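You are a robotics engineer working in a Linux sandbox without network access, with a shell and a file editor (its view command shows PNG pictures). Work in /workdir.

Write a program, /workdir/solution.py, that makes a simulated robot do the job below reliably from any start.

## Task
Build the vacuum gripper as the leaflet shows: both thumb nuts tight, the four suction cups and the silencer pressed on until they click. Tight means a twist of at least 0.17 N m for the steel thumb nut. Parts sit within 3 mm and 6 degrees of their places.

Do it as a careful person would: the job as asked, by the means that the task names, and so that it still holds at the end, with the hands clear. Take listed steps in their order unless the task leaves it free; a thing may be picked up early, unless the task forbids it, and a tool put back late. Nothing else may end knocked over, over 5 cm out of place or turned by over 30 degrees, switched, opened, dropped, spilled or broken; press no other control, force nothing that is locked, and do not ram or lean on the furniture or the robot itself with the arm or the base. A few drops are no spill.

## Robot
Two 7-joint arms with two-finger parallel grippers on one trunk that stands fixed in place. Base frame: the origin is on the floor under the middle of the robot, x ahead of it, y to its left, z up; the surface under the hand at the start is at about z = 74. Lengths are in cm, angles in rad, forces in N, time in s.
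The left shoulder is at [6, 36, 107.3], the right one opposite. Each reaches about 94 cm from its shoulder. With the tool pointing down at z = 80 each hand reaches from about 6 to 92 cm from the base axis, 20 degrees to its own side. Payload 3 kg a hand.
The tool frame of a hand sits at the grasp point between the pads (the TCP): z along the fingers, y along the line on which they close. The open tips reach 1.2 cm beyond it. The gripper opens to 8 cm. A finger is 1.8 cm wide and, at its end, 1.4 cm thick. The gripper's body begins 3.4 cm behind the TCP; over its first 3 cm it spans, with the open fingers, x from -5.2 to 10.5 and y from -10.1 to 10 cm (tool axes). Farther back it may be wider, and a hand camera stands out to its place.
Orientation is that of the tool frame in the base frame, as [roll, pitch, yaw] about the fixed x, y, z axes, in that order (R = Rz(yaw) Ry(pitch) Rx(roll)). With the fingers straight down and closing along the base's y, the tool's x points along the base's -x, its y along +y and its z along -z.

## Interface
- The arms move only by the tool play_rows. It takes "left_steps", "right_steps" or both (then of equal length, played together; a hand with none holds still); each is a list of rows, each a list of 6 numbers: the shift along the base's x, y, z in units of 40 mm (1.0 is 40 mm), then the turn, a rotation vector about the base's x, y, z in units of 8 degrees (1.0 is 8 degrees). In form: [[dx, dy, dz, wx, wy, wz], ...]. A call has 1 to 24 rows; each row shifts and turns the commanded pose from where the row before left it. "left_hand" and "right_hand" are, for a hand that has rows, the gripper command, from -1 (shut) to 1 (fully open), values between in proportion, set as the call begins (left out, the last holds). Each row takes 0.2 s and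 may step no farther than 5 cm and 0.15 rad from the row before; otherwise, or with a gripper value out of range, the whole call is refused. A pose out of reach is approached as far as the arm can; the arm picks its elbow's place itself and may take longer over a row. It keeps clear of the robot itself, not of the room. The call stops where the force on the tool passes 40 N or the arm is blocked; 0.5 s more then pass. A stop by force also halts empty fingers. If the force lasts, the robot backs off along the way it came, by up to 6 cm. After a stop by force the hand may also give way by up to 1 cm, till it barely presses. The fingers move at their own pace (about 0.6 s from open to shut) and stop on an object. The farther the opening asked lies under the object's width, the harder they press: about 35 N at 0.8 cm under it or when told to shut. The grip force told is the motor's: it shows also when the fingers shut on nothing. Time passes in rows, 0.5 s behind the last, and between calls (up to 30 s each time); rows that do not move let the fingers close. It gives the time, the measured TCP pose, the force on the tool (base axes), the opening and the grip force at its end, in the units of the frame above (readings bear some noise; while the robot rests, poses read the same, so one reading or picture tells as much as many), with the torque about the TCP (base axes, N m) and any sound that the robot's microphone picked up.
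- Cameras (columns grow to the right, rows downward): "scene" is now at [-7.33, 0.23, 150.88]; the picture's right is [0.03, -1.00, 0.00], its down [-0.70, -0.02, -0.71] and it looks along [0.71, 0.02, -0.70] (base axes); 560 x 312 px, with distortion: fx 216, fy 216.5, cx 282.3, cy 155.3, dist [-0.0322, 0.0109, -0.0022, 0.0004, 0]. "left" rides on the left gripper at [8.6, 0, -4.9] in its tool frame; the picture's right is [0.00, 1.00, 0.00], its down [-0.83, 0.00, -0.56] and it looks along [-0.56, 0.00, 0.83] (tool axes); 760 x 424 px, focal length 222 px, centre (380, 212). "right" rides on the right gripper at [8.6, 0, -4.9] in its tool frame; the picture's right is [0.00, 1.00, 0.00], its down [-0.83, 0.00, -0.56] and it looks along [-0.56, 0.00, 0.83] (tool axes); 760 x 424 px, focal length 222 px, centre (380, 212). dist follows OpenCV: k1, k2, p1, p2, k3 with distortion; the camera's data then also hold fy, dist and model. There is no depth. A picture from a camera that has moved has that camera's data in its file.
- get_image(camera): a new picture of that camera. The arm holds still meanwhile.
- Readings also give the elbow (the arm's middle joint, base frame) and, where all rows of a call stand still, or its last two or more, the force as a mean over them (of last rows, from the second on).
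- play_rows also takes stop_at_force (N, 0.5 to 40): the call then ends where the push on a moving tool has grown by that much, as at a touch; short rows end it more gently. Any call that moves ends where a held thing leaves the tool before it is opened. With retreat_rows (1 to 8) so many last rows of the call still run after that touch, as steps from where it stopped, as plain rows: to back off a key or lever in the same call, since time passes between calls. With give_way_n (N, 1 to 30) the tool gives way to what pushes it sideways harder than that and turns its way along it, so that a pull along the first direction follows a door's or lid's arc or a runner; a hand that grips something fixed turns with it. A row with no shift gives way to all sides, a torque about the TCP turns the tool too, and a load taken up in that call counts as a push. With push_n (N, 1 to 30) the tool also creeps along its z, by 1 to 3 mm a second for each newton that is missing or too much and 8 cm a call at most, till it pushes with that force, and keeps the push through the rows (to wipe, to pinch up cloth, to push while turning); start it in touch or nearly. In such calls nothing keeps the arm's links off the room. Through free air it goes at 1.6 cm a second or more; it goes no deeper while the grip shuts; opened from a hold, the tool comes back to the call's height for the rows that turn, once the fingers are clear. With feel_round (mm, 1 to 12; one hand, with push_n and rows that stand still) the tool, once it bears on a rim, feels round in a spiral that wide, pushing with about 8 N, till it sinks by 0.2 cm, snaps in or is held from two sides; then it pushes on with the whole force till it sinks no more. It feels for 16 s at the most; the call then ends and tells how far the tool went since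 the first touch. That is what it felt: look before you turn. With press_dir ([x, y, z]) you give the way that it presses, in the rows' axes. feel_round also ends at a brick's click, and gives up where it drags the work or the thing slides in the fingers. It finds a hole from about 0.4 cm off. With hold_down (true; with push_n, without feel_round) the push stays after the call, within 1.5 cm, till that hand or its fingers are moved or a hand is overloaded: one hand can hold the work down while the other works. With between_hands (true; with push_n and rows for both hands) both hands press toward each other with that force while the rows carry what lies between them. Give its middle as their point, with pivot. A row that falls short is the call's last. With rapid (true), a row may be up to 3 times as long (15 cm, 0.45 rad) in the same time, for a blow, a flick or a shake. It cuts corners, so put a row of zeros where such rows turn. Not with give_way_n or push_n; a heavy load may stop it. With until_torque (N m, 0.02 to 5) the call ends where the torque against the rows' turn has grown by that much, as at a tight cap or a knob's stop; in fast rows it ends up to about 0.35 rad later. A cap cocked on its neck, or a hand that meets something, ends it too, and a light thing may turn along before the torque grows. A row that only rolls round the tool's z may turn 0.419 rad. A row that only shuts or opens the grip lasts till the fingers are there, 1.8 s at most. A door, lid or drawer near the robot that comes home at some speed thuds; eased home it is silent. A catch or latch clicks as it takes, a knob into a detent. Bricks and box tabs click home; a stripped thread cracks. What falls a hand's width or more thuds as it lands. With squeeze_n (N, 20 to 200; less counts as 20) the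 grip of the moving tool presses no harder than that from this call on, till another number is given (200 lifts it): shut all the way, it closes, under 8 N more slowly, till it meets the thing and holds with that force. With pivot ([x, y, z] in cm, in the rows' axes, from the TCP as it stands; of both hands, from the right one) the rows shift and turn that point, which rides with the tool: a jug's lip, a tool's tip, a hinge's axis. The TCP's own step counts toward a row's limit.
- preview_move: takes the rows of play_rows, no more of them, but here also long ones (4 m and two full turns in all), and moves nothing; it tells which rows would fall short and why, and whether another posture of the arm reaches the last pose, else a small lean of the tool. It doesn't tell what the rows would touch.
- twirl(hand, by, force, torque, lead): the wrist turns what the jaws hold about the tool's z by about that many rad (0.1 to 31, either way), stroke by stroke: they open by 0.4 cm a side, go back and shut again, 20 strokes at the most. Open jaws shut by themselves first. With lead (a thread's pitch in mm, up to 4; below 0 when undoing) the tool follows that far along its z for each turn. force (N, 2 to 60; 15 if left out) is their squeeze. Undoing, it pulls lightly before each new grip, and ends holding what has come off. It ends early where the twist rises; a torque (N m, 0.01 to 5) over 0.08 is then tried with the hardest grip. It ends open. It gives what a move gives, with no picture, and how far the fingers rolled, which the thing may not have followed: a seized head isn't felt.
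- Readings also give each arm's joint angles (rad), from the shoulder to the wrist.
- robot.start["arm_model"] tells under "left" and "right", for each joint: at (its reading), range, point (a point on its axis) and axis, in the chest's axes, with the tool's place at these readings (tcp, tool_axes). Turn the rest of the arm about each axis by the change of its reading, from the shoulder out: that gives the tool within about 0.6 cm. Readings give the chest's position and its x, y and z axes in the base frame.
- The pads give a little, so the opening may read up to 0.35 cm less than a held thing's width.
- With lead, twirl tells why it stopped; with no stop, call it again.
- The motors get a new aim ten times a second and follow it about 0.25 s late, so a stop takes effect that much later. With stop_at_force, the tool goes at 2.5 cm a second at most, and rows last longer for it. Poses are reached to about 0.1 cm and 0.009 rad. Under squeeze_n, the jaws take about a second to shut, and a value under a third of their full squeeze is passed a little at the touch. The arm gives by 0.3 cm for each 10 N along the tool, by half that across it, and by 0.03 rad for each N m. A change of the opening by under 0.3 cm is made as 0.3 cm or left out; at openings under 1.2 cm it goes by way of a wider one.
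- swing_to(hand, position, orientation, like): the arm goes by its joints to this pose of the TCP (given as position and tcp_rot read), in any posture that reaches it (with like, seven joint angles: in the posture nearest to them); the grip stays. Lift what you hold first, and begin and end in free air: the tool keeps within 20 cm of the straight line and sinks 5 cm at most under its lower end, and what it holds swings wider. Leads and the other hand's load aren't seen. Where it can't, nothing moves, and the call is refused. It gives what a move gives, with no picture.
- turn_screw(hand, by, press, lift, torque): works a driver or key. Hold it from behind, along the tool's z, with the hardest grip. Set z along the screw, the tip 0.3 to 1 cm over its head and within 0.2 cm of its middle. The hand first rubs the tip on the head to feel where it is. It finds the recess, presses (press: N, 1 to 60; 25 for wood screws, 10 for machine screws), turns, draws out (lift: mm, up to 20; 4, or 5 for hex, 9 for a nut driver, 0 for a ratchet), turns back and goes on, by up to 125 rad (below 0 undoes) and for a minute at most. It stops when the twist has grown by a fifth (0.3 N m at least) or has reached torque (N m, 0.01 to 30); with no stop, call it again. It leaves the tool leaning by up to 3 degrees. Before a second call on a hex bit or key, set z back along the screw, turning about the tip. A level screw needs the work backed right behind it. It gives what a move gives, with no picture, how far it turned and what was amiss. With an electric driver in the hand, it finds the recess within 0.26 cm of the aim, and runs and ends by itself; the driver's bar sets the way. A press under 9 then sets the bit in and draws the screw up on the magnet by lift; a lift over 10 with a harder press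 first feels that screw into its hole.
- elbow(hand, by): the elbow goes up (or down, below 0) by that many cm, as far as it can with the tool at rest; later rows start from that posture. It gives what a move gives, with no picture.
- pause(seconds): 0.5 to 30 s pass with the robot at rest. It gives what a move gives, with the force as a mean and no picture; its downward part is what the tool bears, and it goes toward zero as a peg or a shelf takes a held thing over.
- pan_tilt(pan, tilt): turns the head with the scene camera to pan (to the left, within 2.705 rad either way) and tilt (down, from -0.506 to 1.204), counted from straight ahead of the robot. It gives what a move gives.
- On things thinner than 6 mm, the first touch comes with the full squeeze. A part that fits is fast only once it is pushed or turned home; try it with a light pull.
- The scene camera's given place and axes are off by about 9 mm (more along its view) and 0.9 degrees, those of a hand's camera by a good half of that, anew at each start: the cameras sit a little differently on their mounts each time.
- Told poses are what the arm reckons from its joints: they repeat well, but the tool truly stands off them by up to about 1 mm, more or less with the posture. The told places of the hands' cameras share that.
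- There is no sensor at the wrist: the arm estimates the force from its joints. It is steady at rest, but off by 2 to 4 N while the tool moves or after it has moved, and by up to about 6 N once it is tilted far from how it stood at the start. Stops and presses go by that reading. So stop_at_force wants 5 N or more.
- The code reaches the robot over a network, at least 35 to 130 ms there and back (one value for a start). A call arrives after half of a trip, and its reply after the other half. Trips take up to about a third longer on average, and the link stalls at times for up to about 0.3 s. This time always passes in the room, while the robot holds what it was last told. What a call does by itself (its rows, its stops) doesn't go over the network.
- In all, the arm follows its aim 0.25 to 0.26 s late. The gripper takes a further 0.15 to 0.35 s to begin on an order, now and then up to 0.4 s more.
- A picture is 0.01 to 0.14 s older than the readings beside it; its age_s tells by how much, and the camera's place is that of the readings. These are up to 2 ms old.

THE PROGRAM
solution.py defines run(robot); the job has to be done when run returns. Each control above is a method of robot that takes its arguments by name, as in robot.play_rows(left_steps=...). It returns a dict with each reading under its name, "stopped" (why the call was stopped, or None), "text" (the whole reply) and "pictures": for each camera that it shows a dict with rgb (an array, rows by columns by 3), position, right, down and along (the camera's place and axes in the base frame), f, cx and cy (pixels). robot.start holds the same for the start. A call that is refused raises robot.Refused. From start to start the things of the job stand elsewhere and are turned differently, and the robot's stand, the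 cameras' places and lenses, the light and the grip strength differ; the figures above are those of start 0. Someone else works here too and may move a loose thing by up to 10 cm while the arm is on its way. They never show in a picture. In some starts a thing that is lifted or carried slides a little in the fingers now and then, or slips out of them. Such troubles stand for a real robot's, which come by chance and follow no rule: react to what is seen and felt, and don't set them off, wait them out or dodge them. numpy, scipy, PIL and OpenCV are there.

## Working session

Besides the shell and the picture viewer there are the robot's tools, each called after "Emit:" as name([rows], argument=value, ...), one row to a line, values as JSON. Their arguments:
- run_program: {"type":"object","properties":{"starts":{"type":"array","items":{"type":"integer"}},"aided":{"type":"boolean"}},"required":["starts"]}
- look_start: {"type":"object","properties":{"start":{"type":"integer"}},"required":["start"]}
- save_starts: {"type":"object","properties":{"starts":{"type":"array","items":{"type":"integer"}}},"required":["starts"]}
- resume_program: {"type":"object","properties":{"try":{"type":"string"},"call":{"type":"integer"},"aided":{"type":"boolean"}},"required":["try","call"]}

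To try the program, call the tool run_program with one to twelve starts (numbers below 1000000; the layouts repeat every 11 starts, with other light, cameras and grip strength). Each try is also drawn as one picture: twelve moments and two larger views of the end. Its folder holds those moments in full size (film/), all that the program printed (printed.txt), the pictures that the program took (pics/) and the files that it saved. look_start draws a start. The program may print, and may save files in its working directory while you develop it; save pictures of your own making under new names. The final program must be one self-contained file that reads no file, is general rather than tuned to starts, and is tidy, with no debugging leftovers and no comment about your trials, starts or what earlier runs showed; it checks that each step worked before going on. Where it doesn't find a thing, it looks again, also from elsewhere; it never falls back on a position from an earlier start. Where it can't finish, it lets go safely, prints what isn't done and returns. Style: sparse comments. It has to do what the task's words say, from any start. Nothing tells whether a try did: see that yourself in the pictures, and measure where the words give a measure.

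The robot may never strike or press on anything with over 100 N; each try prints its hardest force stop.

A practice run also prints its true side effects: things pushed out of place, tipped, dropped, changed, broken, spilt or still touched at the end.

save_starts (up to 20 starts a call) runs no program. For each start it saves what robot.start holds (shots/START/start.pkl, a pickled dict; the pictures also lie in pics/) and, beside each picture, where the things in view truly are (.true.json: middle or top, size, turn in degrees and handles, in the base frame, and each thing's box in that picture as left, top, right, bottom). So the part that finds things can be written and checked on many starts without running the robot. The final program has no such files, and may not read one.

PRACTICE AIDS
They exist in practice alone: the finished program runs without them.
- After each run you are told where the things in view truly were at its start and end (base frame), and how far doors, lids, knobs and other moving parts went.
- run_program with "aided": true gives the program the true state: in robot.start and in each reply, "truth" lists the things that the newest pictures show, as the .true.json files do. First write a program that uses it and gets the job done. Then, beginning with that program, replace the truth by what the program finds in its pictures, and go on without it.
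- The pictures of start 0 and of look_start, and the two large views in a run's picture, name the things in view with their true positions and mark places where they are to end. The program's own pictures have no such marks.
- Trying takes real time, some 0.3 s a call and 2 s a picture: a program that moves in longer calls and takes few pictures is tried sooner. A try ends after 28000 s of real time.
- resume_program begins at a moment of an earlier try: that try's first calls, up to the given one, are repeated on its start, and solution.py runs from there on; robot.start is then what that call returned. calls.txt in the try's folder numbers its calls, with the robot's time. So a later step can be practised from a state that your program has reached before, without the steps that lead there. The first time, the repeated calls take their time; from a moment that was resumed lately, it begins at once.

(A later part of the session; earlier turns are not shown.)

```bash
cd /workdir/dev; cat p5_plan.py; cat hooks.py build.py ed.py t6.py x_nut.py lib.py vw.py mock.py tr.sh nuts.py
```

```text
# ---------------------------------------------------------------- planning

# Height of the pads' middle on a part's axis, and its width there. An end grip leaves room for a second hand.
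GRIPS = {"stem": (2.05, 1.2), "nut": (0.95, 2.5), "cup": (1.0, 2.4), "silencer": (2.2, 1.5)}
END_GRIPS = {"stem": (0.2, 1.6), "cup": (0.1, 1.5), "silencer": (-0.05, 0.56)}
TAKE_OVER = {"stem": 2.7, "cup": 2.4, "silencer": 3.1}
YAWS = np.arange(24) * np.pi / 12
LEANS = [(pitch, 0) for pitch in (0, -0.2, 0.2, -0.35, -0.5, -0.62, -0.72, -0.82)] + \
    list(itertools.product((0, -0.2, -0.4), (-0.08, 0.08)))
PAD = 0.55


def heading(v):
    return np.arctan2(v[1], v[0])


class Grasp:
    """A pose of one hand round something of a given width."""

    def __init__(self, arm, T, width, cost=0.0, thing=None):
        self.arm, self.T, self.width, self.cost, self.thing = arm, T, width, cost, thing
        self.opening = max(width, 1.3) + 0.9
        self.hold = thing and inv(T) @ thing.T

    def room(self, points):
        """How far the open hand stays from the points, and all but its fingers from the table."""
        boxes, wrist = hand_boxes(self.opening), self.arm.wrist(self.T)[0]
        near = apply(inv(self.T), points[np.linalg.norm(points - self.T[:3, 3], axis=1) < 17])
        return min(box_distance(boxes, near).min(initial=9), apply(self.T, corners(boxes[6:]))[:, 2].min() - TABLE - 0.3,
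                   np.linalg.norm(points - wrist, axis=1).min() - WRIST, wrist[2] - WRIST - TABLE)


class Planner:
    def __init__(self, bot, bench):
        self.bot, self.bench = bot, bench
        self.random, self.variety = np.random.default_rng(0), 0.0

    def cheapest(self, options, points):
        """The grasps that touch nothing, best first; after troubles the order is varied."""
        queue = [(g.cost + self.variety * self.random.random(), k, False) for k, g in enumerate(options) if g.cost < np.inf]
        heapq.heapify(queue)
        while queue:
            cost, k, checked = heapq.heappop(queue)
            if checked:
                options[k].cost = cost
                yield options[k]
            elif (room := options[k].room(points)) > 0.22:
                heapq.heappush(queue, (cost + 1.5 * max(1.2 - room, 0), k, True))

    def holds(self, thing, by_end):
        """Where a thing can be taken: point, yaws of the tool (None for any), width, cost."""
        T, shape = thing.T, thing.shape
        if thing.kind == "manifold":
            nuts = [slot for slot in self.bench.slots if slot.kind == "nut"]
            return [(apply(T, (*slot.place[:2, 3], 3.7)), None, 2.5 if slot.filled else 0.6, 0) for slot in nuts]
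        if thing.kind == "bar":
            return [(apply(T, (x, 0, 0.95)), heading(T[:3, 0]) + YAWS[::12], 2.2, abs(x) / 2) for x in (0, -2, 2, -4.4, 4.4)]
        height, width = (END_GRIPS if by_end else GRIPS)[thing.kind]
        point, along = apply(T, Z * height), heading(T[:3, 2])
        if abs(T[2, 2]) > 0.8:
            return [(point, None, width, 0)] + [(point + 0.8 * Z, None, width, 2.5)] * (thing.kind == "stem")
        if by_end:
            return [(point, [along], width, 0)]
        return [(point + d * T[:3, 2], along + YAWS[::12], width, abs(d)) for d in (0, 0.6, -0.6, 1.2, -1.2)] + \
            [(thing.middle, along + YAWS[6::12], shape.high[2], 1.5)]

    def grasps(self, thing, arms, leans=LEANS[:1], by_end=False, points=None):
        options, floor = [], thing.cloud[:, 2].min()
        for arm, (pitch, roll), (point, yaws, width, cost) in itertools.product(arms, leans, self.holds(thing, by_end)):
            if roll and yaws is None:
                continue
            T = np.array([backed(tool(point, yaw, pitch, roll), PAD)
                          for yaw in (heading(point - arm.shoulder) + YAWS if yaws is None else yaws)])
            tips = TIP * np.cos(pitch) + 0.9 * abs(np.sin(pitch)) + (width / 2 + 1.6) * abs(roll)
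            T[:, 2, 3] = np.maximum(T[:, 2, 3], floor + 0.26 + tips)
            costs = cost + 3 * abs(pitch) + 15 * abs(roll) + arm.strain(T, -0.3 if len(leans) > 1 else 0.8)
            options += [Grasp(arm, pose_, width, c, thing) for pose_, c in zip(T, costs) if c < np.inf]
        return self.cheapest(options, self.bench.obstacles(thing) if points is None else points)

    def settings(self, grasp, poses, points):
        """The tool poses that bring a held thing to one of the given poses, best first."""
        T = np.array(poses) @ inv(grasp.hold)
        costs = grasp.arm.strain(T) + 0.1 * abs(grasp.arm.wrist(T)[2] - grasp.arm.wrist(grasp.T)[2])
        options = zip(T, costs, map(grasp.thing.at, poses))
        return self.cheapest([Grasp(grasp.arm, pose_, grasp.width, c, thing) for pose_, c, thing in options], points)

    def seating(self, grasp, slots):
        """The best slot for a held part, with the tool pose there; or None."""
        points, found = self.bench.obstacles(grasp.thing), []
        for slot in slots:
            seats = [self.bench.seat(slot) @ pose(rot(Z * a)) for a in YAWS[::12 if slot.kind == "bar" else 1]]
            found += [(setting, slot) for setting in itertools.islice(self.settings(grasp, seats, points), 1)]
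        return min(found, key=lambda f: f[0].cost + 0.5 * len(self.servers(f[1])), default=None)

    def servers(self, slot):
        return [arm for arm in self.bot.arms if arm.gets_to(self.bench.seat(slot)[:3, 3] + 1.3 * Z)]

    def takers(self, thing):
        """The arms that could do the next thing with a loose part."""
        slots = [slot for slot in self.bench.slots if slot.kind == thing.kind and not slot.filled]
        arms = [arm for arm in self.bot.arms if any(arm in self.servers(slot) for slot in slots)] or self.bot.arms
        if not thing.toppled:
            return arms
        return [self.bot.other(arm) for arm in arms] if thing.kind == "silencer" else self.bot.arms

    def direct(self, parts, slots):
        """The best grasp from which one of the parts can be mounted, or None."""
        found = []
        for part in parts:
            for arm in self.takers(part) if part.upright else []:
                for grasp in itertools.islice(self.grasps(part, [arm]), 4):
                    balanced = abs(grasp.hold[0, 3]) < 2.5
                    if balanced and (seating := self.seating(grasp, slots)):
                        found.append((grasp.cost + seating[0].cost + 0.5 * arm.parked, grasp))
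                        break
        return min(found, key=lambda f: f[0], default=[None, None])[1]

    def outlook(self):
        """The obstacles that will stand once all is built."""
        bench = self.bench
        return np.vstack([bench.fixed, bench.manifold.cloud] + [slot.part(bench.manifold).cloud for slot in bench.slots])

    def walled_in(self, thing):
        """Whether the parts to be mounted would leave no way to take this one."""
        near = thing.kind != "stem" and self.bench.manifold.distance(thing.cloud).min() < 12
        return near and not any(self.grasps(thing, self.bot.arms, LEANS, points=self.outlook()))

    def spot(self, grasp, R, avoid=np.zeros((0, 3))):
        """Tool pose that sets a held part down, resting as R has it, in a free place; or None."""
        bench, part = self.bench, Thing(grasp.thing.kind, pose(R))
        part.T = shifted(part.T, -part.middle * [1, 1, 0] - part.cloud[:, 2].min() * Z)
        points, takers = bench.obstacles(grasp.thing), self.takers(part)
        later = np.vstack([points, self.outlook()])
        gap = np.minimum(distance_map(np.vstack([points, avoid])), ndimage.distance_transform_edt(bench.top) * CELL - 2)
        reach = [arm.gets_to(CELLS + 2 * Z, 3.0) for arm in self.bot.arms]
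        cost = 0.03 * np.linalg.norm(CELLS - bench.manifold.middle, axis=-1) - np.minimum(gap, 6) - \
            0.4 * np.minimum(distance_map(np.vstack([bench.manifold.cloud, avoid])), 10) - 0.7 * np.all(reach, 0)
        cost[~np.any([r for r, arm in zip(reach, self.bot.arms) if arm in takers], 0) | (gap < 2.6)] = np.inf
        cost[~grasp.arm.gets_to(CELLS + 2 * Z, 3.0 - 14 * np.hypot(*(R @ grasp.hold[2, :3])[:2]))] = np.inf
        for _ in range(40):
            if cost.min() == np.inf:
                break
            cell = CELLS[np.unravel_index(cost.argmin(), cost.shape)]
            cost[np.linalg.norm(CELLS - cell, axis=-1) < 2.5] = np.inf
            poses = [pose(rot(Z * a), cell) @ part.T for a in YAWS]
            poses = [T for T in poses if gap[cell_index(apply(T, part.shape.cloud))].min() > 1.4]
            for setting in itertools.islice(self.settings(grasp, poses, points), 6) if poses else []:
                grasps = self.grasps(setting.thing, takers, by_end=part.toppled, points=later)
                if any(part.toppled or abs(g.hold[0, 3]) < 1 for g in grasps):
                    return setting
        return None

    def relay(self, thing, avoid=np.zeros((0, 3))):
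        """A grasp and a tool pose that move a part to a better place, or None."""
        found = []
        for arm in self.bot.arms:
            for grasp in itertools.islice(self.grasps(thing, [arm], LEANS), 0, 7, 3):
                if setting := self.spot(grasp, thing.T[:3, :3], avoid):
                    found.append((grasp, setting))
                    break
        return min(found, key=lambda f: f[0].cost + f[1].cost, default=None)

    def meetings(self, grasp):
        """Pairs of tool poses in which the other hand can take a part along its axis, best first."""
        giver, taker = grasp.arm, self.bot.other(grasp.arm)
        z, point = -grasp.hold[:3, 2], apply(grasp.hold, Z * TAKE_OVER[grasp.thing.kind])
        across, found = unit((Z - z) * [1, 0, 1]), []
        own = np.column_stack([across, Y, np.cross(across, Y)])
        for y in (Y, -Y):
            x = unit(np.cross(y, z))
            if x[2] < -0.3:
                continue
            for angle, skew, far in itertools.product(YAWS, (0, 0.4, -0.4), (54, 62)):
                world = rot(Z * skew) @ rot(Y * angle) @ np.column_stack([-giver.out * Y, X, giver.out * Z])
                A = pose(world @ own.T, (far, 0, 95))
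                B = A @ pose(np.column_stack([x, np.cross(z, x), z]), point)
                lean = sum(0.5 * T[2, 2] - 0.3 * T[0, 2] + 0.3 * abs(T[2, 1]) for T in (A, B))
                found.append((giver.strain(A, 3) + taker.strain(B, 3) + lean + 0.5 * abs(skew), A, B))
        return [(A, B) for cost, A, B in sorted(found, key=lambda f: f[0]) if cost < np.inf]

    def haul(self):
        """How to pull the manifold into reach: grasp, shift, ground that it sweeps, parts in its way."""
        bench, manifold, found = self.bench, self.bench.manifold, []
        outline = manifold.cloud[manifold.shape.cloud[:, 2] == 0]
        seats = np.array([bench.seat(slot)[:3, 3] + 1.3 * Z for slot in bench.slots])
        gap = np.minimum(distance_map(bench.fixed), ndimage.distance_transform_edt(bench.top) * CELL - 1)
        gaps = [distance_map(thing.cloud) for thing in bench.loose]
        middles = np.array([thing.middle for thing in bench.loose]).reshape(-1, 3)
        for arm in self.bot.arms:
            grasp = next(self.grasps(manifold, [arm], LEANS), None)
            for shift in grid(np.arange(-26, 3, 2), np.arange(-20, 21, 2), [0]).reshape(-1, 3) if grasp else []:
                if arm.strain(shifted(grasp.T, shift), -0.3) == np.inf:
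                    continue
                ways = [trail(manifold, backed(grasp.T, -PAD)[:3, 3], shift, play) for play in (0.2, 1.1)]
                ends = np.vstack([apply(way[-1], seats) for way in ways])
                servers = [a for a in self.bot.arms if a.gets_to(ends, 2.2).all()]
                if not servers:
                    continue
                swept = np.vstack([apply(T, outline) for way in ways for T in way[1:]])
                cells = cell_index(swept)
                if gap[cells].min() < min(1.0, gap[cell_index(outline)].min()):
                    continue
                blocking = [thing for thing, g in zip(bench.loose, gaps) if g[cells].min() < 1.0]
                unreached = ~np.any([a.gets_to(middles) for a in servers], 0)
                cost = grasp.cost + 0.06 * np.linalg.norm(shift) + 1.3 * len(blocking) + 0.8 * unreached.sum()
                found.append((cost, grasp, shift, swept, blocking))
        return min(found, key=lambda f: f[0], default=[None])[1:]


def trail(manifold, pin, shift, play):
    """The motions of the manifold while it is pulled by one point and swings in behind it."""
    n = int(np.linalg.norm(shift) / 1.5) + 1
    motions = [np.eye(4)]
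    for k in range(1, n + 1):
        lever = (apply(motions[-1], pin) - apply(motions[-1] @ manifold.T, (0.5, 0, 0))) * [1, 1, 0]
        angle = play * np.cross(lever, shift / n)[2] / (22 + lever @ lever)
        motions.append(turned(shifted(motions[-1], shift / n), Z * angle, pin + shift * k / n))
    return motions


import pickle, time
LOG = []
JOBS = []


def STATE():
    if not JOBS or JOBS[0].bench.manifold is None: return None
    b = JOBS[0].bench
    return dict(manifold=b.manifold.T, loose=[(t.kind, t.T) for t in b.loose], slots=[(s.filled, s.fast) for s in b.slots], truth=JOBS[0].bot.reading.get('truth'))


T0 = time.time()


def keep(view, picture, arm):
    LOG.append(dict(side=arm.side, pic=picture, pose=arm.pose, opening=arm.read("opening"), error=arm.camera.error.copy(),
                    table=arm.camera.table, clock=arm.bot.reading["clock"], call=arm.bot.calls, held=arm.held and arm.held.thing.kind,
                    hold=arm.held and arm.held.hold.copy(), state=STATE()))
    pickle.dump(LOG[-1], open(f"view{len(LOG):03d}.pkl", "wb"))
    arm.bot.calls += 1


def noted(bot):
    bot.calls += 1
    r = bot.reading
    keys = ("position", "joint angles", "elbow", "ft_force", "ft_torque", "opening")
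    pickle.dump(dict(call=bot.calls, clock=r["clock"], real=time.time() - T0, text=r["text"], **{f"{s}_{k}": r.get(f"{s}_{k}") for s in SIDES for k in keys + ("tcp_rot",)}), open("calls.pkl", "ab"))
    odd = [line for line in r["text"].split("\n") if any(w in line for w in ("short", "heard", "blocked", "left the", "clear of"))]
    if odd: say(bot, "  text", " | ".join(odd)[:330])


Bot.calls = 0


def say(bot, *a):
    with np.printoptions(precision=2, suppress=True, linewidth=200):
        print(f"[{bot.calls} v{len(LOG)} t{bot.reading['clock']:.0f}]", *[round(float(x), 2) if isinstance(x, (float, np.floating)) else x for x in a], file=open("trace.txt", "a"))


def show(job):
    JOBS[:] = [job]
    b = job.bench
    say(job.bot, "survey", b.manifold and b.manifold.T[:2, 3], b.manifold and np.degrees(heading(b.manifold.T[:, 0])), b.manifold and b.manifold.support, "lacking", b.lacking(),
        " ".join(f"{t.kind[:3]}{t.middle[:2].round(1).tolist()}{'' if t.upright else 'L'}:{t.support:.2f}" for t in b.loose))
import sys,glob,os
mode=sys.argv[1]
parts=[open(f).read() for f in sorted(glob.glob('/workdir/dev/p[1-6]_*.py'))]
s=''.join(parts)
if mode=='final': s=''.join(l for l in s.splitlines(True) if '#dbg' not in l)
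else:
    s+=open('/workdir/dev/hooks.py').read()
    for f in sys.argv[2:]: s+='\n\n'+open(f).read()
compile(s,'solution.py','exec')
open('/workdir/solution.py','w').write(s); print(len(s.splitlines()),'lines')
class Ed:
    def __init__(s,f): s.f=f; s.s=open(f).read()
    def rep(s,a,b):
        assert s.s.count(a)==1,(s.s.count(a),a)
        s.s=s.s.replace(a,b)
    def span(s,a,b,new):
        i=s.s.index(a); j=s.s.index(b,i+1) if b else len(s.s); s.s=s.s[:i]+new+s.s[j:]
    def save(s): open(s.f,'w').write(s.s)
from vw import *
def test(run,a,n,kind,hide=None,drop=None):
    vs,b,l=getviews(run,a,a+n-1); _,b,_=getview(run,a+n)
    v0,_,_=getviews(run,1,12); _,b0,_=getview(run,13)
    for v in v0: v.camera=vs[v0.index(v)%2].camera
    table_top(vs); table_top(v0)
    if hide is not None:
        s=b.slots[hide]; s.filled=False; print('  true',apply(b.seat(s),SHAPES[kind].middle))
    if drop: b.loose=[t for t in b.loose if not drop(t)]
    t0=time.time(); t=find_astray(vs,kind,b.pieces(),unexplained(v0,kind,b0.pieces()))
    print(run,kind,'%.0fs'%(time.time()-t0),t and (t.middle,t.T[:3,2],round(t.support,2),round(float(t.score),2)))
    print('    ',' '.join(f"{x.middle.round(1)}{x.score:.2f}/{x.support:.2f}" for x in find_astray.tried[:7]),flush=True)
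    return vs,b,t
if __name__=='__main__':
    C=[('020_start6',30,20,'bar'),('021_start8',41,12,'nut',6),('021_start3',57,12,'nut',6),('021_start5',43,12,'nut',6),('021_start8',41,12,'stem'),('021_start8',41,12,'nut'),('021_start8',41,12,'bar'),('021_start8',41,12,'cup'),
      ('018_start6',14,12,'stem',None,lambda t:t.kind=='stem' and not t.upright),('021_start8',41,12,'nut',None,lambda t:t.kind=='nut'),('021_start8',41,12,'silencer',None,lambda t:t.kind=='silencer'),('021_start8',41,12,'cup',None,lambda t:t.kind=='cup' and not t.upright)]
    for c in C[int(sys.argv[1])::4]:
        if len(c)==5:
            _,b,_=getview(c[0],c[1]+c[2]); c=c[:4]+([k for k in (6,7) if b.slots[k].filled][0],)
        test(*c)
def _truth(self, arm, tag):
    r = self.bot.robot.get_image(camera=arm.side); self.bot.calls += 1
    p = arm.pose[:3, 3]
    nuts = [t for t in r["truth"] if "nut" in t["name"]]
    man = [t for t in r["truth"] if "manifold" in t["name"]]
    nut = min(nuts, key=lambda t: np.linalg.norm(np.array(t["centre"]) - p)) if nuts else None
    print(tag, "hand %.1f" % np.degrees(heading(-arm.pose[:, 0])), "nut", nut and nut["yaw"], "man", man and man[0]["yaw"],
          "Tz", arm.read("ft_torque")[2], "Fz", arm.read("ft_force")[2], "o", arm.read("opening"), "z %.2f" % p[2], file=open("nut.txt", "a"))


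_turn = Job.turn_nut
NUTS = []


def _turn_nut(self, grasp, free):
    arm = grasp.arm
    if free > 0.3:
        return _turn(self, grasp, free)
    NUTS.append(1)
    T0 = arm.pose
    c = T0[:3, 3]
    _truth(self, arm, f"nut{len(NUTS)} before")
    if len(NUTS) == 1:
        arm.twist(0.02, 0.2)
        for k in range(16):
            arm.move(turned(arm.pose, -0.045 * Z, arm.pose[:3, 3]), settle=2)
            _truth(self, arm, f"fine{k}")
        arm.shift(0.2 * Z)
        arm.grip(grasp.opening)
    else:
        _turn(self, grasp, free)
    _truth(self, arm, "open")
    plans = [("slow", 0.1, 0.0, 0.1)] * 2 + [("fast", 0.4, 0.0, 0.1)] * 2 + [("low", 0.1, -0.12, 0.0)] * 2
    for k, (name, row, dz, push) in enumerate(plans):
        start = turned(shifted(T0, dz * Z), Z * (-0.13 * k), c)
        arm.move(start, settle=1)
        T, n = shifted(arm.pose, -push * Z), int(round(0.8 / row))
        turns = [turned(T, -Z * 0.8 * j / n, T[:3, 3]) for j in range(n + 1)]
        self.bot.play({arm: [arm.pose] * 6 + turns + turns[-1:] * 2}, {arm: 0})
        held = arm.read("ft_torque")[2]
        if push: arm.shift(push * Z)
        arm.grip(grasp.opening)
        _truth(self, arm, f"{name} held {held}")
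    if len(NUTS) == 2:
        arm.move(T0, settle=1)
        r = self.bot.robot.twirl(hand=arm.side, by=1.0, force=60, torque=0.3, lead=1.0)
        self.bot.note(r); arm.width = None
        print("twirl", r["text"].split("clock")[0], file=open("nut.txt", "a"))
        arm.grip(grasp.opening)
        _truth(self, arm, "twirled")
    return 1.0


Job.turn_nut = _turn_nut
import glob,time,pickle,sys
for f in sorted(glob.glob('/workdir/dev/p[1-6]_*.py')): exec(compile(''.join('\n' if '#dbg' in l and '.tried' not in l else l for l in open(f)),f,'exec'))
from truth import truth
from mont import mont
np.set_printoptions(precision=2,suppress=True,linewidth=200)
def load(n):
    D,T=truth(n); cams={s:Camera() for s in SIDES}
    return [View(l['pic'],cams[l['side']],l['pose'],l['opening']) for l in D['log']],cams,T
def crop(view,thing,others=(),size=300,pad=8,reach=2):
    pts,q,nrm,w,cr=view.outline(thing,others)
    if len(q)<6: return np.zeros((9,9,3),'u1')
    off,cl=view.edge_offsets(thing.kind,q,nrm,cr,reach)
    lo=np.maximum(q.min(0)-pad,0).astype(int); hi=(q.max(0)+pad).astype(int); k=size/max(hi-lo)
    im=cv2.resize((255*(np.clip(view.image[lo[1]:hi[1],lo[0]:hi[0]],0,255)/255)**.75).astype('u1'),None,fx=k,fy=k,interpolation=cv2.INTER_CUBIC)
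    for p,n,o,c in zip(q,nrm,off,cl):
        cv2.circle(im,tuple(((p-lo+.5)*k).astype(int)),1,(255,0,255),-1)
        if c>.2: cv2.line(im,tuple(((p-lo+.5)*k).astype(int)),tuple(((p+n*o-lo+.5)*k).astype(int)),(0,255,255),1)
    return im
from lib import *
def getview(run,k):
    l=pickle.load(open(f'/workdir/runs/{run}/view{k:03d}.pkl','rb')); c=Camera(); c.error=l['error']; c.table=l['table']
    v=View(l['pic'],c,l['pose'],l['opening']); b=Bench(); st=l['state']
    if st:
        b.manifold=Thing('manifold',st['manifold'],slots=b.slots); b.loose=[Thing(*x) for x in st['loose']]
        for s,(f,g) in zip(b.slots,st['slots']): s.filled,s.fast=f,g
    return v,b,l
def over(v,things,box=None,k=1):
    im=(255*(np.clip(v.image,0,255)/255)**.75).astype('u1')
    x0,y0,x1,y1=box or (0,0,760,424); im=cv2.resize(im[y0:y1,x0:x1],None,fx=k,fy=k,interpolation=cv2.INTER_CUBIC)
    for t in things:
        for p in v.outline(t,things)[1]: cv2.circle(im,tuple(((p-[x0,y0]+.5)*k).astype(int)),1,(255,0,255),-1)
    return im
if __name__=='__main__':
    run=sys.argv[1]; ims=[]
    for k in map(int,sys.argv[2:]):
        v,b,l=getview(run,k); th=b.pieces() if b.manifold else []
        if l['held']: th.append(Thing(l['held'],v.hand@l['hold']))
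        ims.append(over(v,th))
    mont(ims,2,'vw')
def getviews(run,k0,k1):
    cams={}; vs=[]
    for k in range(k0,k1+1):
        l=pickle.load(open(f'/workdir/runs/{run}/view{k:03d}.pkl','rb')); c=cams.setdefault(l['side'],Camera()); c.error=l['error']; c.table=l['table']
        vs.append(View(l['pic'],c,l['pose'],l['opening']))
    b=Bench(); st=l['state']
    if st:
        b.calibrated=True; b.manifold=Thing('manifold',st['manifold'],slots=b.slots); b.loose=[Thing(*x) for x in st['loose']]
        for s,(f,g) in zip(b.slots,st['slots']): s.filled,s.fast=f,g
    return vs,b,l
from plot import *
import lib,copy
class MockJob(Job):
    def __init__(s,n):
        s.bot=fakebot(); s.bench=bench(n); s.plan=Planner(s.bot,s.bench); s.log=[]
    def pick(s,g):
        s.bench.loose.remove(g.thing); g.arm.held=g; s.bench.carried=g.thing
        tilt=np.arccos(-g.T[2,2]); s.log.append(f"{g.arm.side[0].upper()}:{g.thing.kind[:3]}"+(f"(p{tilt:.2f} sp{g.arm.wrist(g.T)[1]:.1f})" if tilt>.01 else '')+(f"[room{g.room(s.bench.obstacles(g.thing)):.2f}]" if g.room(s.bench.obstacles(g.thing))<.8 else '')+(f"w{g.width}" if not g.thing.upright else ''))
    def set_down(s,arm,setting=None):
        setting=setting or s.plan.spot(arm.held,arm.held.thing.T[:3,:3]); t=arm.held.thing; t.T=setting.T@arm.held.hold; arm.held=s.bench.carried=None; s.bench.loose.append(t); s.log[-1]+=f">{t.middle[:2].round().astype(int).tolist()}"
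    def mount(s,arm):
        st,slot=s.plan.seating(arm.held,s.bench.next_slots()); slot.filled=slot.fast=True; r=st.room(s.bench.obstacles()); arm.held=s.bench.carried=None; s.log[-1]+="*"
    def hand_over(s,g):
        A,B=s.plan.meetings(g)[0]; o=s.bot.other(g.arm); n=Grasp(o,B,GRIPS[g.thing.kind][1],thing=g.thing); n.hold=inv(B)@A@g.hold; g.thing.T=np.eye(4); g.arm.held=None; o.held=n; s.log[-1]+=f"~{A[:3,2].round(1)}"
    def haul(s):
        f=s.plan.haul()
        if not f: raise Trouble('no haul')
        g,shift,swept,blocking=f
        if blocking:
            s.log.append(f'(clear {len(blocking)} for {shift[:2]})')
            if not s.relay(blocking,swept): raise Trouble('cannot clear')
            return
        m=s.bench.manifold; m.T=trail(m,backed(g.T,-PAD)[:3,3],shift,.8)[-1]@m.T; s.log.append(f"HAUL {g.arm.side} {shift[:2]} p{np.arccos(-g.T[2,2]):.2f}"); s.pic()
    def pic(s): s.ims.append(draw(s.bench.pieces(),s.bench.fixed))
if __name__=='__main__':
  for n in map(int,sys.argv[1:]):
    j=MockJob(n); j.ims=[]; t0=time.time()
    try:
        for k in range(60):
            if not j.bench.next_slots(): break
            j.step()
    except Trouble as e: j.log.append('TROUBLE '+str(e))
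    print(f'L{n} {k} steps {time.time()-t0:.0f}s:',' '.join(j.log),flush=True)
#!/bin/bash
# condensed trace
grep -v "  opening\|  sight" /workdir/runs/$1/trace.txt | sed 's/^\[\([0-9]*\) /[\1,/; s/ \[ *-*0\. *-*0\. *-1\. *\]$//' | cut -c1-${2:-150} | awk '/stroke/{printf "%s/%s ", $4,$6; next} /press/{if($0~/snap/) print; next} {print}'
import pickle,sys,glob,numpy as np
for run in sys.argv[1:]:
    fs=sorted(glob.glob(f'/workdir/runs/{run}/view*.pkl')); L=[pickle.load(open(f,'rb')) for f in fs]
    for k,l in enumerate(L):
        if not l['state'] or not l['state']['truth']: continue
        prev=L[k-1]['held']=='nut' and l['held']!='nut'; nxt=l['held']=='nut' and k+1<len(L) and L[k+1]['held']!='nut'
        if prev or nxt or (k>1 and L[k-2]['held']=='nut' and L[k-1]['held']!='nut'):
            t=l['state']['truth']; print(run,k+1,l['side'],l['held'],[ (x['centre'],x['yaw']) for x in t if 'nut' in x['name'] or 'manif' in x['name']], 'hand yaw %.0f'%np.degrees(np.arctan2(-l['pose'][1,0],-l['pose'][0,0])))
```

```bash
cd /workdir; ls runs; for f in runs/*/nut.txt; do echo $f; cat $f | cut -c1-150; done | tail -75
```

```text
002_start0
003_start0
004_start0
005_start0
006_start0
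007_start0
008_start1
008_start2
008_start3
008_start4
009_start0
010_start0
011_start0
012_start0
012_start1
012_start10
012_start2
012_start3
012_start4
012_start5
012_start6
012_start7
012_start8
012_start9
013_start4
015_start0
015_start1
015_start4
015_start6
016_start4
017_start1
017_start6
017_start7
017_start8
018_start0
018_start4
018_start6
018_start7
019_start4
020_start0
020_start2
020_start6
020_start7
021_start1
021_start3
021_start5
021_start8
fast held 0.09 hand -60.4 nut -42.0 man 174.0 Tz -0.13 Fz 0.2 o 3.35 z 78.25
low held 0.08 hand -68.2 nut -43.0 man 174.0 Tz -0.11 Fz 0.3 o 3.4 z 78.11
low held 0.27 hand -75.8 nut -87.0 man 130.0 Tz -0.14 Fz 0.0 o 3.38 z 78.15
twirl 
twirled hand 5.6 nut -86.0 man 131.0 Tz 0.01 Fz 0.3 o 3.4 z 78.26
runs/021_start5/nut.txt
nut1 before hand -5.4 nut -41.0 man -67.0 Tz -0.09 Fz -0.5 o 3.38 z 78.20
fine0 hand -8.8 nut -45.0 man -67.0 Tz -0.16 Fz 3.9 o 2.38 z 78.23
fine1 hand -11.4 nut -48.0 man -67.0 Tz -0.3 Fz 3.7 o 2.38 z 78.23
fine2 hand -14.1 nut -50.0 man -67.0 Tz -0.2 Fz 2.9 o 2.38 z 78.23
fine3 hand -16.5 nut -53.0 man -67.0 Tz 0.02 Fz 3.4 o 2.38 z 78.23
fine4 hand -19.0 nut -55.0 man -67.0 Tz -0.13 Fz 2.9 o 2.38 z 78.23
fine5 hand -21.8 nut -58.0 man -67.0 Tz -0.04 Fz 5.0 o 2.38 z 78.23
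fine6 hand -24.1 nut -60.0 man -67.0 Tz 0.03 Fz 2.5 o 2.38 z 78.23
fine7 hand -26.4 nut -63.0 man -67.0 Tz 0.05 Fz 3.5 o 2.38 z 78.23
fine8 hand -29.2 nut -65.0 man -67.0 Tz 0.07 Fz 4.4 o 2.38 z 78.23
fine9 hand -31.8 nut -68.0 man -67.0 Tz 0.13 Fz 4.1 o 2.38 z 78.23
fine10 hand -34.4 nut -69.0 man -68.0 Tz -0.1 Fz 3.2 o 2.38 z 78.22
fine11 hand -37.0 nut -69.0 man -68.0 Tz 0.22 Fz 4.3 o 2.38 z 78.22
fine12 hand -39.6 nut -70.0 man -68.0 Tz -0.08 Fz 5.9 o 2.38 z 78.22
fine13 hand -42.2 nut -70.0 man -68.0 Tz 0.03 Fz 3.6 o 2.38 z 78.22
fine14 hand -45.0 nut -70.0 man -68.0 Tz -0.16 Fz 4.8 o 2.38 z 78.22
fine15 hand -47.6 nut -70.0 man -68.0 Tz -0.28 Fz 3.5 o 2.38 z 78.22
open hand -47.6 nut -70.0 man -68.0 Tz -0.14 Fz -0.2 o 3.35 z 78.23
slow held -0.05 hand -51.4 nut -79.0 man -68.0 Tz -0.16 Fz 0.0 o 3.38 z 78.20
slow held -0.42 hand -58.8 nut -80.0 man -68.0 Tz -0.16 Fz -0.2 o 3.35 z 78.27
fast held -0.16 hand -66.1 nut -82.0 man -68.0 Tz -0.19 Fz 0.0 o 3.46 z 78.10
fast held 0.06 hand -73.4 nut -89.0 man -75.0 Tz -0.12 Fz -0.6 o 3.46 z 78.20
low held 0.09 hand -81.4 nut -124.0 man -109.0 Tz -0.06 Fz -0.4 o 3.35 z 78.13
low held 0.14 hand -88.2 nut -161.0 man -147.0 Tz -0.17 Fz -0.4 o 3.35 z 78.16
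nut2 before hand -3.9 nut -41.0 man -151.0 Tz -0.18 Fz -0.3 o 3.38 z 78.26
open hand -55.5 nut -68.0 man -151.0 Tz 0.03 Fz 0.4 o 3.46 z 78.19
slow held -0.19 hand -49.8 nut -74.0 man -151.0 Tz -0.27 Fz -1.0 o 3.38 z 78.28
slow held -0.13 hand -57.2 nut -98.0 man -174.0 Tz -0.28 Fz -1.1 o 3.35 z 78.33
fast held 0.04 hand -64.4 nut -135.0 man 149.0 Tz -0.18 Fz -0.2 o 3.35 z 78.21
fast held 0.34 hand -72.5 nut -173.0 man 111.0 Tz 0.04 Fz 0.0 o 3.35 z 78.22
low held 0.11 hand -79.2 nut 148.0 man 73.0 Tz -0.1 Fz 0.0 o 3.46 z 78.22
low held 0.03 hand -87.0 nut 110.0 man 35.0 Tz -0.13 Fz -1.2 o 3.35 z 78.08
twirl 
twirled hand -61.2 nut 77.0 man 2.0 Tz -0.08 Fz 0.2 o 3.35 z 78.30
runs/021_start8/nut.txt
nut1 before hand 9.8 nut -147.0 man 8.0 Tz 0.09 Fz 0.0 o 3.39 z 78.37
fine0 hand 6.2 nut -151.0 man 8.0 Tz 0.07 Fz 2.9 o 2.37 z 78.37
fine1 hand 3.7 nut -154.0 man 8.0 Tz 0.0 Fz 2.4 o 2.37 z 78.37
fine2 hand 1.3 nut -156.0 man 8.0 Tz 0.19 Fz 3.8 o 2.37 z 78.37
fine3 hand -1.3 nut -159.0 man 8.0 Tz 0.06 Fz 4.7 o 2.37 z 78.36
fine4 hand -3.7 nut -161.0 man 8.0 Tz 0.2 Fz 2.9 o 2.37 z 78.36
fine5 hand -6.4 nut -164.0 man 8.0 Tz 0.08 Fz 3.3 o 2.37 z 78.36
fine6 hand -9.0 nut -167.0 man 8.0 Tz 0.15 Fz 2.6 o 2.37 z 78.36
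fine7 hand -11.4 nut -169.0 man 8.0 Tz 0.09 Fz 4.2 o 2.37 z 78.36
fine8 hand -13.9 nut -171.0 man 8.0 Tz 0.15 Fz 5.6 o 2.37 z 78.36
fine9 hand -16.6 nut -174.0 man 8.0 Tz 0.24 Fz 7.8 o 2.37 z 78.35
fine10 hand -19.3 nut -175.0 man 8.0 Tz 0.26 Fz 6.8 o 2.37 z 78.35
fine11 hand -21.8 nut -176.0 man 8.0 Tz 0.33 Fz 1.9 o 2.4 z 78.34
fine12 hand -24.2 nut -176.0 man 8.0 Tz 0.39 Fz 0.6 o 2.4 z 78.34
fine13 hand -27.2 nut -176.0 man 8.0 Tz 0.31 Fz 2.8 o 2.4 z 78.33
fine14 hand -29.4 nut -176.0 man 8.0 Tz 0.18 Fz 4.8 o 2.4 z 78.33
fine15 hand -32.2 nut -176.0 man 8.0 Tz 0.25 Fz 3.6 o 2.4 z 78.32
open hand -32.6 nut -176.0 man 8.0 Tz 0.11 Fz -0.7 o 3.39 z 78.29
slow held 0.3 hand -36.0 nut 178.0 man 8.0 Tz 0.03 Fz -1.7 o 3.39 z 78.48
slow held 0.05 hand -43.3 nut 178.0 man 8.0 Tz -0.08 Fz -0.2 o 3.36 z 78.24
fast held 0.33 hand -51.2 nut 174.0 man 6.0 Tz 0.13 Fz -0.9 o 3.45 z 78.41
fast held 0.24 hand -58.0 nut 170.0 man 2.0 Tz 0.04 Fz -0.8 o 3.36 z 78.32
low held 0.35 hand -66.1 nut 162.0 man -6.0 Tz 0.09 Fz -1.0 o 3.45 z 78.32
low held 0.14 hand -73.4 nut 125.0 man -42.0 Tz 0.0 Fz 0.4 o 3.45 z 78.27
nut2 before hand 11.6 nut -30.0 man -41.0 Tz -0.03 Fz -0.3 o 3.36 z 78.29
open hand -30.3 nut -64.0 man -42.0 Tz -0.1 Fz 0.7 o 3.39 z 78.36
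slow held 0.05 hand -34.5 nut -90.0 man -66.0 Tz 0.06 Fz 0.5 o 3.39 z 78.20
slow held -0.01 hand -41.7 nut -89.0 man -66.0 Tz -0.07 Fz -2.8 o 3.36 z 78.38
fast held 0.12 hand -49.3 nut -121.0 man -96.0 Tz -0.03 Fz -1.9 o 3.36 z 78.26
fast held 0.35 hand -56.4 nut -157.0 man -133.0 Tz 0.01 Fz -1.8 o 3.36 z 78.26
low held 0.17 hand -63.9 nut 165.0 man -170.0 Tz -0.04 Fz -0.7 o 3.36 z 78.25
low held 0.09 hand -71.4 nut 126.0 man 151.0 Tz -0.02 Fz -0.2 o 3.36 z 78.09
twirl 
twirled hand 9.9 nut 125.0 man 151.0 Tz 0.08 Fz -2.1 o 3.39 z 78.29
```

```bash
cd /workdir; for r in 021_start1 021_start3 021_start5 021_start8 020_start0 020_start2 020_start6 020_start7; do echo == $r; grep -h "felt twist\|TROUBLE" runs/$r/trace.txt | cut -c1-220; tail -1 runs/$r/trace.txt | cut -c1-60; done
```

```text
== 021_start1
[63 v30 t126] TROUBLE the stem slipped out of the fingers
[121 v52 t228] TROUBLE the stem slipped out of the fingers
[288 v80 t493] TROUBLE the manifold has shifted
[375 v96 t672]   felt twist [-0.1  -0.14] [-0.04  0.06  0.1  -0.01  0.05  0.08  0.17  0.25  0.27  0.37  0.36  0.23  0.19  0.06]
[411 v97 t731] TROUBLE the manifold has shifted
[604 v147 t1072] survey [67.25  8.01] 36.5 0.87 lacking {} 
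== 021_start3
[272 v56 t486] TROUBLE the manifold has shifted
[359 v72 t686]   felt twist [-0.04 -0.07] [ 0.06 -0.12  0.1  -0.04 -0.02  0.24  0.22  0.02  0.17  0.23  0.07 -0.15  0.1   0.33]
[395 v73 t746] TROUBLE the manifold has shifted
[505 v101 t944] TROUBLE the cup slipped out of the fingers
[617 v136 t1122] survey [68.71 -4.2 ] 131.2 0.84 lacking {} 
== 021_start5
[228 v42 t375] TROUBLE the manifold has shifted
[287 v69 t494] TROUBLE the nut slipped out of the fingers
[366 v85 t662]   felt twist [-0.18  0.03] [ 0.15  0.07 -0.14  0.23  0.28 -0.07  0.05 -0.04 -0.09  0.22]
[402 v86 t714] TROUBLE the manifold has shifted
[590 v135 t1040] survey [ 71.75 -15.73] 1.28 0.88 lacking {}
== 021_start8
[205 v40 t343] TROUBLE the manifold has shifted
[274 v55 t493]   felt twist [-0.03 -0.1 ] [0.11 0.23 0.24 0.39 0.38 0.32 0.27 0.32]
[310 v56 t553] TROUBLE the manifold has shifted
[525 v108 t953] survey [73.39  5.38] 151.33 0.84 lacking {} 
== 020_start0
[77 v26 t137] TROUBLE something lies where the stem was to go
[205 v54 t390]   felt twist [ 0.07 -0.05] [0.03 0.01 0.06 0.26 0.26 0.26 0.31 0.2  0.18 0.17 0.09 0.03 0.03 0.11]
[262 v58 t511]   felt twist [0.3  0.17] [-0.08  0.14  0.11  0.26  0.22  0.18 -0.    0.03 -0.15  0.05  0.17  0.29  0.22  0.09]
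[400 v93 t728] survey [73.64  8.15] -94.35 0.87 lacking {} 
== 020_start2
[221 v56 t461]   felt twist [0.01 0.05] [0.01 0.19 0.11 0.2  0.11 0.11 0.07 0.03 0.08 0.12 0.35 0.12 0.22 0.2 ]
[276 v60 t602]   felt twist [-0.07 -0.02] [0.25 0.21 0.14 0.08 0.02 0.19 0.29 0.41 0.36]
[411 v95 t816] survey [68.27 -1.13] -113.36 0.85 lacking {} 
== 020_start6
[80 v29 t127] TROUBLE the bar slipped out of the fingers
[124 v53 t227] TROUBLE no bar was found
[217 v73 t405]   felt twist [0.04 0.04] [ 0.21  0.12 -0.06  0.14  0.16  0.32  0.22  0.34  0.17  0.21  0.1   0.04 -0.08  0.14]
[285 v78 t542]   felt twist [0.07 0.11] [-0.01 -0.08 -0.16 -0.05 -0.02  0.05 -0.11 -0.01  0.03  0.12  0.17  0.18  0.3   0.27]
[292 v78 t552]   felt twist [-0.13  0.  ] [0.62 0.48 0.59 0.52]
[295 v79 t554] TROUBLE the manifold has shifted
[499 v137 t920] TROUBLE no stem was found
[530 v157 t1004] TROUBLE no way was found to take a stem
[563 v177 t1093] TROUBLE no stem was found
[563 v177 t1093] TROUBLE no stem was found
== 020_start7
[199 v55 t374]   felt twist [-0.14 -0.02] [ 0.12  0.18 -0.05  0.1   0.21  0.33  0.22]
[260 v59 t512]   felt twist [0.07 0.03] [-0.04 -0.05  0.08  0.15  0.32  0.21  0.29  0.28  0.17  0.26  0.09  0.12  0.2   0.23]
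[434 v104 t833] TROUBLE no stem was found
[466 v124 t922] TROUBLE no stem was found
[497 v144 t1008] TROUBLE no stem was found
[528 v164 t1093] TROUBLE no stem was found
[559 v184 t1179] TROUBLE no stem was found
[590 v204 t1265] TROUBLE no stem was found
[591 v204 t1298] swing left [58.01 54.03 95.01] [-1.5   0.44
```

```bash
cd /workdir; grep -h "hand over\|preview" runs/02[01]_*/trace.txt runs/019*/trace.txt | cut -c1-170; grep -A12 -B6 "something lies" runs/020_start0/trace.txt | cut -c1-200; cat dev/plot.py
```

```text
[358 v77 t674] hand over [ 0.   -0.71 -0.71] [ 0.    0.71 -0.71] [1. 0. 0.] [54.  0. 95.]
[368 v79 t762] hand over [ 0.    0.71 -0.71] [ 0.   -0.71 -0.71] [-1.  0. -0.] [54.  0. 95.]
[351 v97 t658] hand over [ 0.   -0.63 -0.78] [-0.    0.63 -0.78] [1. 0. 0.] [54.  0. 95.]
[442 v113 t810] hand over [ 0.   -0.71 -0.71] [-0.    0.71 -0.71] [1. 0. 0.] [54.  0. 95.]
[337 v74 t651] hand over [ 0.  1. -0.] [-0. -1. -0.] [1. 0. 0.] [54.  0. 95.]
[376 v80 t719] hand over [ 0.   -0.71 -0.71] [ 0.    0.71 -0.71] [1. 0. 0.] [54.  0. 95.]
[486 v119 t874] hand over [ 0.    0.63 -0.78] [ 0.   -0.63 -0.78] [-1.  0. -0.] [54.  0. 95.]
[561 v131 t1018] hand over [ 0.    0.71 -0.71] [-0.   -0.71 -0.71] [-1.  0. -0.] [54.  0. 95.]
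[496 v100 t927] hand over [ 0.    0.63 -0.78] [-0.   -0.63 -0.78] [-1.  0. -0.] [54.  0. 95.]
[533 v114 t989] hand over [ 0.  1. -0.] [ 0. -1. -0.] [-1.  0. -0.] [54.  0. 95.]
[573 v120 t1061] hand over [ 0.    0.71 -0.71] [-0.   -0.71 -0.71] [-1.  0. -0.] [54.  0. 95.]
[430 v99 t776] hand over [ 0.  1. -0.] [ 0. -1. -0.] [-1.  0. -0.] [54.  0. 95.]
[545 v119 t981] hand over [ 0.   -0.71 -0.71] [-0.    0.71 -0.71] [1. 0. 0.] [54.  0. 95.]
[358 v73 t649] hand over [ 0. -1. -0.] [ 0.  1. -0.] [1. 0. 0.] [54.  0. 95.]
[408 v80 t736] hand over [ 0.   -0.63 -0.78] [ 0.    0.63 -0.78] [1. 0. 0.] [54.  0. 95.]
[481 v92 t876] hand over [ 0.    0.71 -0.71] [ 0.   -0.71 -0.71] [-1.  0. -0.] [54.  0. 95.]
[66 v24 t114]   leant [0.02 0.02 0.23] [0.3, -1.3, 0.5]
[69 v25 t117]   sits True True 0.87 0.55 spin -0.0
[72 v26 t126] take stem right [ 91.98 -12.28  76.15] seen 0.83 [-0.09  0.02  0.  ] [ 0.64  0.17 -0.75]
[74 v26 t131]   opening 1.08 [0.5, -1.7, 2.7]
[77 v26 t137]   text right hand out of reach, approached as far as the arm can: row 1 (row 1: joint 6 at its end (1 is at the shoulder); short by 0.3 cm and 0.0 rad)
[77 v26 t137] set down None [-0.16  0.03  2.44] [-1.1, -2.6, 3.1] [ 61.66 -12.49  76.46]
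[77 v26 t137] TROUBLE something lies where the stem was to go
[96 v38 t155] survey [73.72  8.18] -93.96 0.93 lacking {} bar[63.1, 35.3]:0.98 bar[82.7, 12.0]:0.97 nut[68.9, -14.7]:0.98 nut[61.0, -3.9]:0.93 cup[70.6, -29.9]:0.93 cup[71.3, 20.4]:0.93 cup[64.5, 12.1
[100 v38 t183] set down None [-0.04  0.05 -0.03] [-0.1, -3.4, 3.1] [ 61.66 -12.49  76.46]
[103 v39 t188] take stem right [ 62.08 -12.44  76.15] seen 0.9 [ 0.12 -0.09 -0.  ] [ 0.  0. -1.]
[105 v39 t192]   opening 1.19 [1.1, -1.1, 1.1]
[107 v40 t195]   sight 0.92 0.27 0.83 in hand [-0.   -0.1   0.01] [ 0. -0.  0.]
[109 v41 t197]   sight 0.94 0.21 0.55 in hand [-0.02 -0.08  0.01] [ 0. -0.  0.]
[110 v41 t199]   insert None [0.05 0.04 0.01] [-0.2, 0.2, 2.1]
[113 v42 t201]   sits True True 0.91 0.74 spin 0.0
[116 v43 t209] take bar left [63.22 35.24 74.5 ] seen 0.96 [ 0.07 -0.03 -0.  ] [ 0.  0. -1.]
[118 v43 t214]   opening 2.17 [-1.5, -1.4, 1.1]
[120 v44 t217]   sight 0.88 0.5 0.93 in hand [-0.01  0.02 -0.07] [ 0. -0. -0.]
[122 v45 t219]   sight 0.85 0.3 0.93 in hand [-0.07  0.04 -0.08] [ 0. -0. -0.]
from lib import *
COL={'manifold':(150,150,150),'stem':(200,170,0),'bar':(40,40,40),'nut':(0,150,200),'cup':(255,100,0),'silencer':(120,0,255)}
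K=5.6
def px(p): return (int((62-p[1])*K),int((104-p[0])*K))
def draw(things,fixed,title=''):
    im=np.full((int(54*K),int(124*K),3),255,'u1')
    for p in fixed: cv2.circle(im,px(p),1,(190,230,190),-1)
    for s in (1,-1):
        for r in (79.9,89.4): cv2.circle(im,px((6,36*s)),int(np.sqrt(r*r-(0 if r<80 else 0))*K*(1 if 0 else 1)),(255,200,200),1) if 0 else None
    for t in things:
        for p in t.cloud: cv2.circle(im,px(p),1,COL[t.kind],-1)
        if not t.upright: cv2.putText(im,'L' if t.T[2,2]>-.5 else 'U',px(t.middle+[1.5,-1.5,0]),0,.4,(255,0,0),1)
    cv2.line(im,px((54,62)),px((54,-62)),(0,0,0)); cv2.line(im,px((104,0)),px((50,0)),(220,220,220))
    cv2.putText(im,title,(4,16),0,.55,(0,0,0),1)
    return im
def bench(n):
    b=Bench(); th=[Thing(k,T) for k,T in pickle.load(open(f'/workdir/dev/fit{n}.pkl','rb'))[1]]
    b.manifold,b.loose=th[0],th[1:]; b.manifold.slots=b.slots; b.top,b.fixed=pickle.load(open(f'/workdir/dev/map{n}.pkl','rb')); return b
def fakebot():
    class R: start=pickle.load(open('/workdir/shots/0/start.pkl','rb'))
    return Bot(R)
if __name__=='__main__':
    bot=fakebot(); ims=[]
    for n in range(11):
        b=bench(n); im=draw(b.things(),b.fixed,f'L{n}')
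        for a in bot.arms:
            ok=a.gets_to(CELLS+2.6*Z); e=ok&~ndimage.binary_erosion(ok,border_value=1)
            for p in CELLS[e]: cv2.circle(im,px(p),0,(255,120,120),-1)
        ims.append(im)
    mont(ims,2,'layouts')
```

```bash
cd /workdir; for r in 021_start1 021_start3 021_start5 020_start6; do echo == $r; grep -B3 -A2 "slipped" runs/$r/trace.txt | cut -c1-250; done
```

```text
== 021_start1
[60 v30 t120] take stem left [64.79 12.17 76.15] seen 0.84 [-0.01 -0.01 -0.  ] [ 0.  0. -1.]
[62 v30 t125]   opening 1.19 [-0.2, 0.3, 1.0]
[63 v30 t126]   text stopped in row 4 (left hand): the held thing left the tool; the commanded pose is now the measured one
[63 v30 t126] TROUBLE the stem slipped out of the fingers
[82 v42 t141] survey [74.56 10.39] -91.03 0.95 lacking {} bar[65.2, 37.7]:0.98 bar[59.8, 41.8]:0.98 ste[87.0, 39.6]:0.95 ste[64.9, 12.1]:0.87 ste[73.5, 20.8]:0.91 nut[69.6, 28.0]:0.98 nut[89.2, -20.4]:0.90 cup[60.5, -5.3]:0.95 cup[65.8, 3.1]:0.95 cup
[85 v43 t171] take stem left [73.47 20.76 76.15] seen 0.85 [-0.02 -0.   -0.  ] [ 0.  0. -1.]
--
[118 v52 t223] take stem left [68.32 -8.76 76.15] seen 0.89 [-0.01  0.03 -0.  ] [ 0.  0. -1.]
[120 v52 t227]   opening 1.19 [0.6, 0.1, 1.5]
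[121 v52 t228]   text stopped in row 4 (left hand): the held thing left the tool; the commanded pose is now the measured one
[121 v52 t228] TROUBLE the stem slipped out of the fingers
[140 v64 t245] survey [74.56 10.39] -91.06 0.94 lacking {} bar[65.1, 37.7]:0.98 bar[59.8, 41.8]:0.98 ste[68.4, -8.7]:0.94 nut[69.6, 28.0]:0.98 nut[89.2, -20.3]:0.89 cup[60.5, -5.3]:0.94 cup[65.8, 3.1]:0.93 cup[67.5, 16.3]:0.95 cup[64.6, -18.1]:0.88 s
[143 v65 t266] take stem left [68.47 -8.72 76.15] seen 0.85 [ 0.02 -0.05 -0.  ] [ 0.  0. -1.]
== 021_start3
[496 v100 t927] hand over [ 0.    0.63 -0.78] [-0.   -0.63 -0.78] [-1.  0. -0.] [54.  0. 95.]
[500 v101 t934]   opening 1.35 [-4.4, 0.2, -1.1]
[505 v101 t944]   text stopped in row 2 (left hand): the held thing left the tool; the commanded pose is now the measured one
[505 v101 t944] TROUBLE the cup slipped out of the fingers
[524 v113 t960] survey [68.91 -4.33] 130.74 0.85 lacking {} cup[61.0, 13.6]L:0.87 sil[79.4, -14.6]L:0.88
[527 v114 t980] take cup right [61.01 13.74 75.1 ] seen 0.86 [0.05 0.1  0.  ] [ 0.  0. -1.]
== 021_start5
[284 v69 t488] take nut right [ 89.48 -39.29  74.7 ] seen 0.83 [-0.01 -0.08 -0.  ] [ 0.34 -0.01 -0.94]
[286 v69 t493]   opening 2.34 [0.4, 1.3, -0.5]
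[287 v69 t494]   text stopped in row 5 (right hand): the held thing left the tool; the commanded pose is now the measured one
[287 v69 t494] TROUBLE the nut slipped out of the fingers
[306 v81 t511] survey [ 73.78 -21.11] -150.87 0.88 lacking {} nut[89.4, -39.0]:0.84 cup[70.5, -45.5]:0.96 cup[85.4, -7.0]:0.97 cup[70.4, -4.0]:0.96 cup[68.3, -14.9]:0.93 sil[63.5, -17.2]L:0.84
[309 v82 t535] take nut right [ 89.39 -38.98  74.7 ] seen 0.89 [-0.04 -0.02 -0.  ] [ 0.34 -0.01 -0.94]
== 020_start6
[77 v29 t120] take bar left [57.31 28.   74.5 ] seen 0.95 [-0.01  0.01 -0.  ] [ 0.  0. -1.]
[79 v29 t125]   opening 2.17 [-1.3, -1.6, -0.5]
[80 v29 t127]   text stopped in row 9 (left hand): the held thing left the tool; the commanded pose is now the measured one
[80 v29 t127] TROUBLE the bar slipped out of the fingers
[111 v49 t178] survey [71.23  9.04] 155.83 0.94 lacking {'bar': 1} bar[66.6, 22.6]:0.98 nut[60.6, -19.1]:0.98 nut[88.9, 11.6]:0.92 cup[69.5, -17.8]L:0.96 cup[84.3, 5.8]:0.96 cup[82.2, 17.9]:0.93 cup[89.2, 20.0]:0.90 sil[77.3, 22.6]L:0.89
[114 v50 t212] take bar left [66.58 22.59 74.5 ] seen 0.93 [ 0.03  0.01 -0.  ] [ 0.  0. -1.]
```

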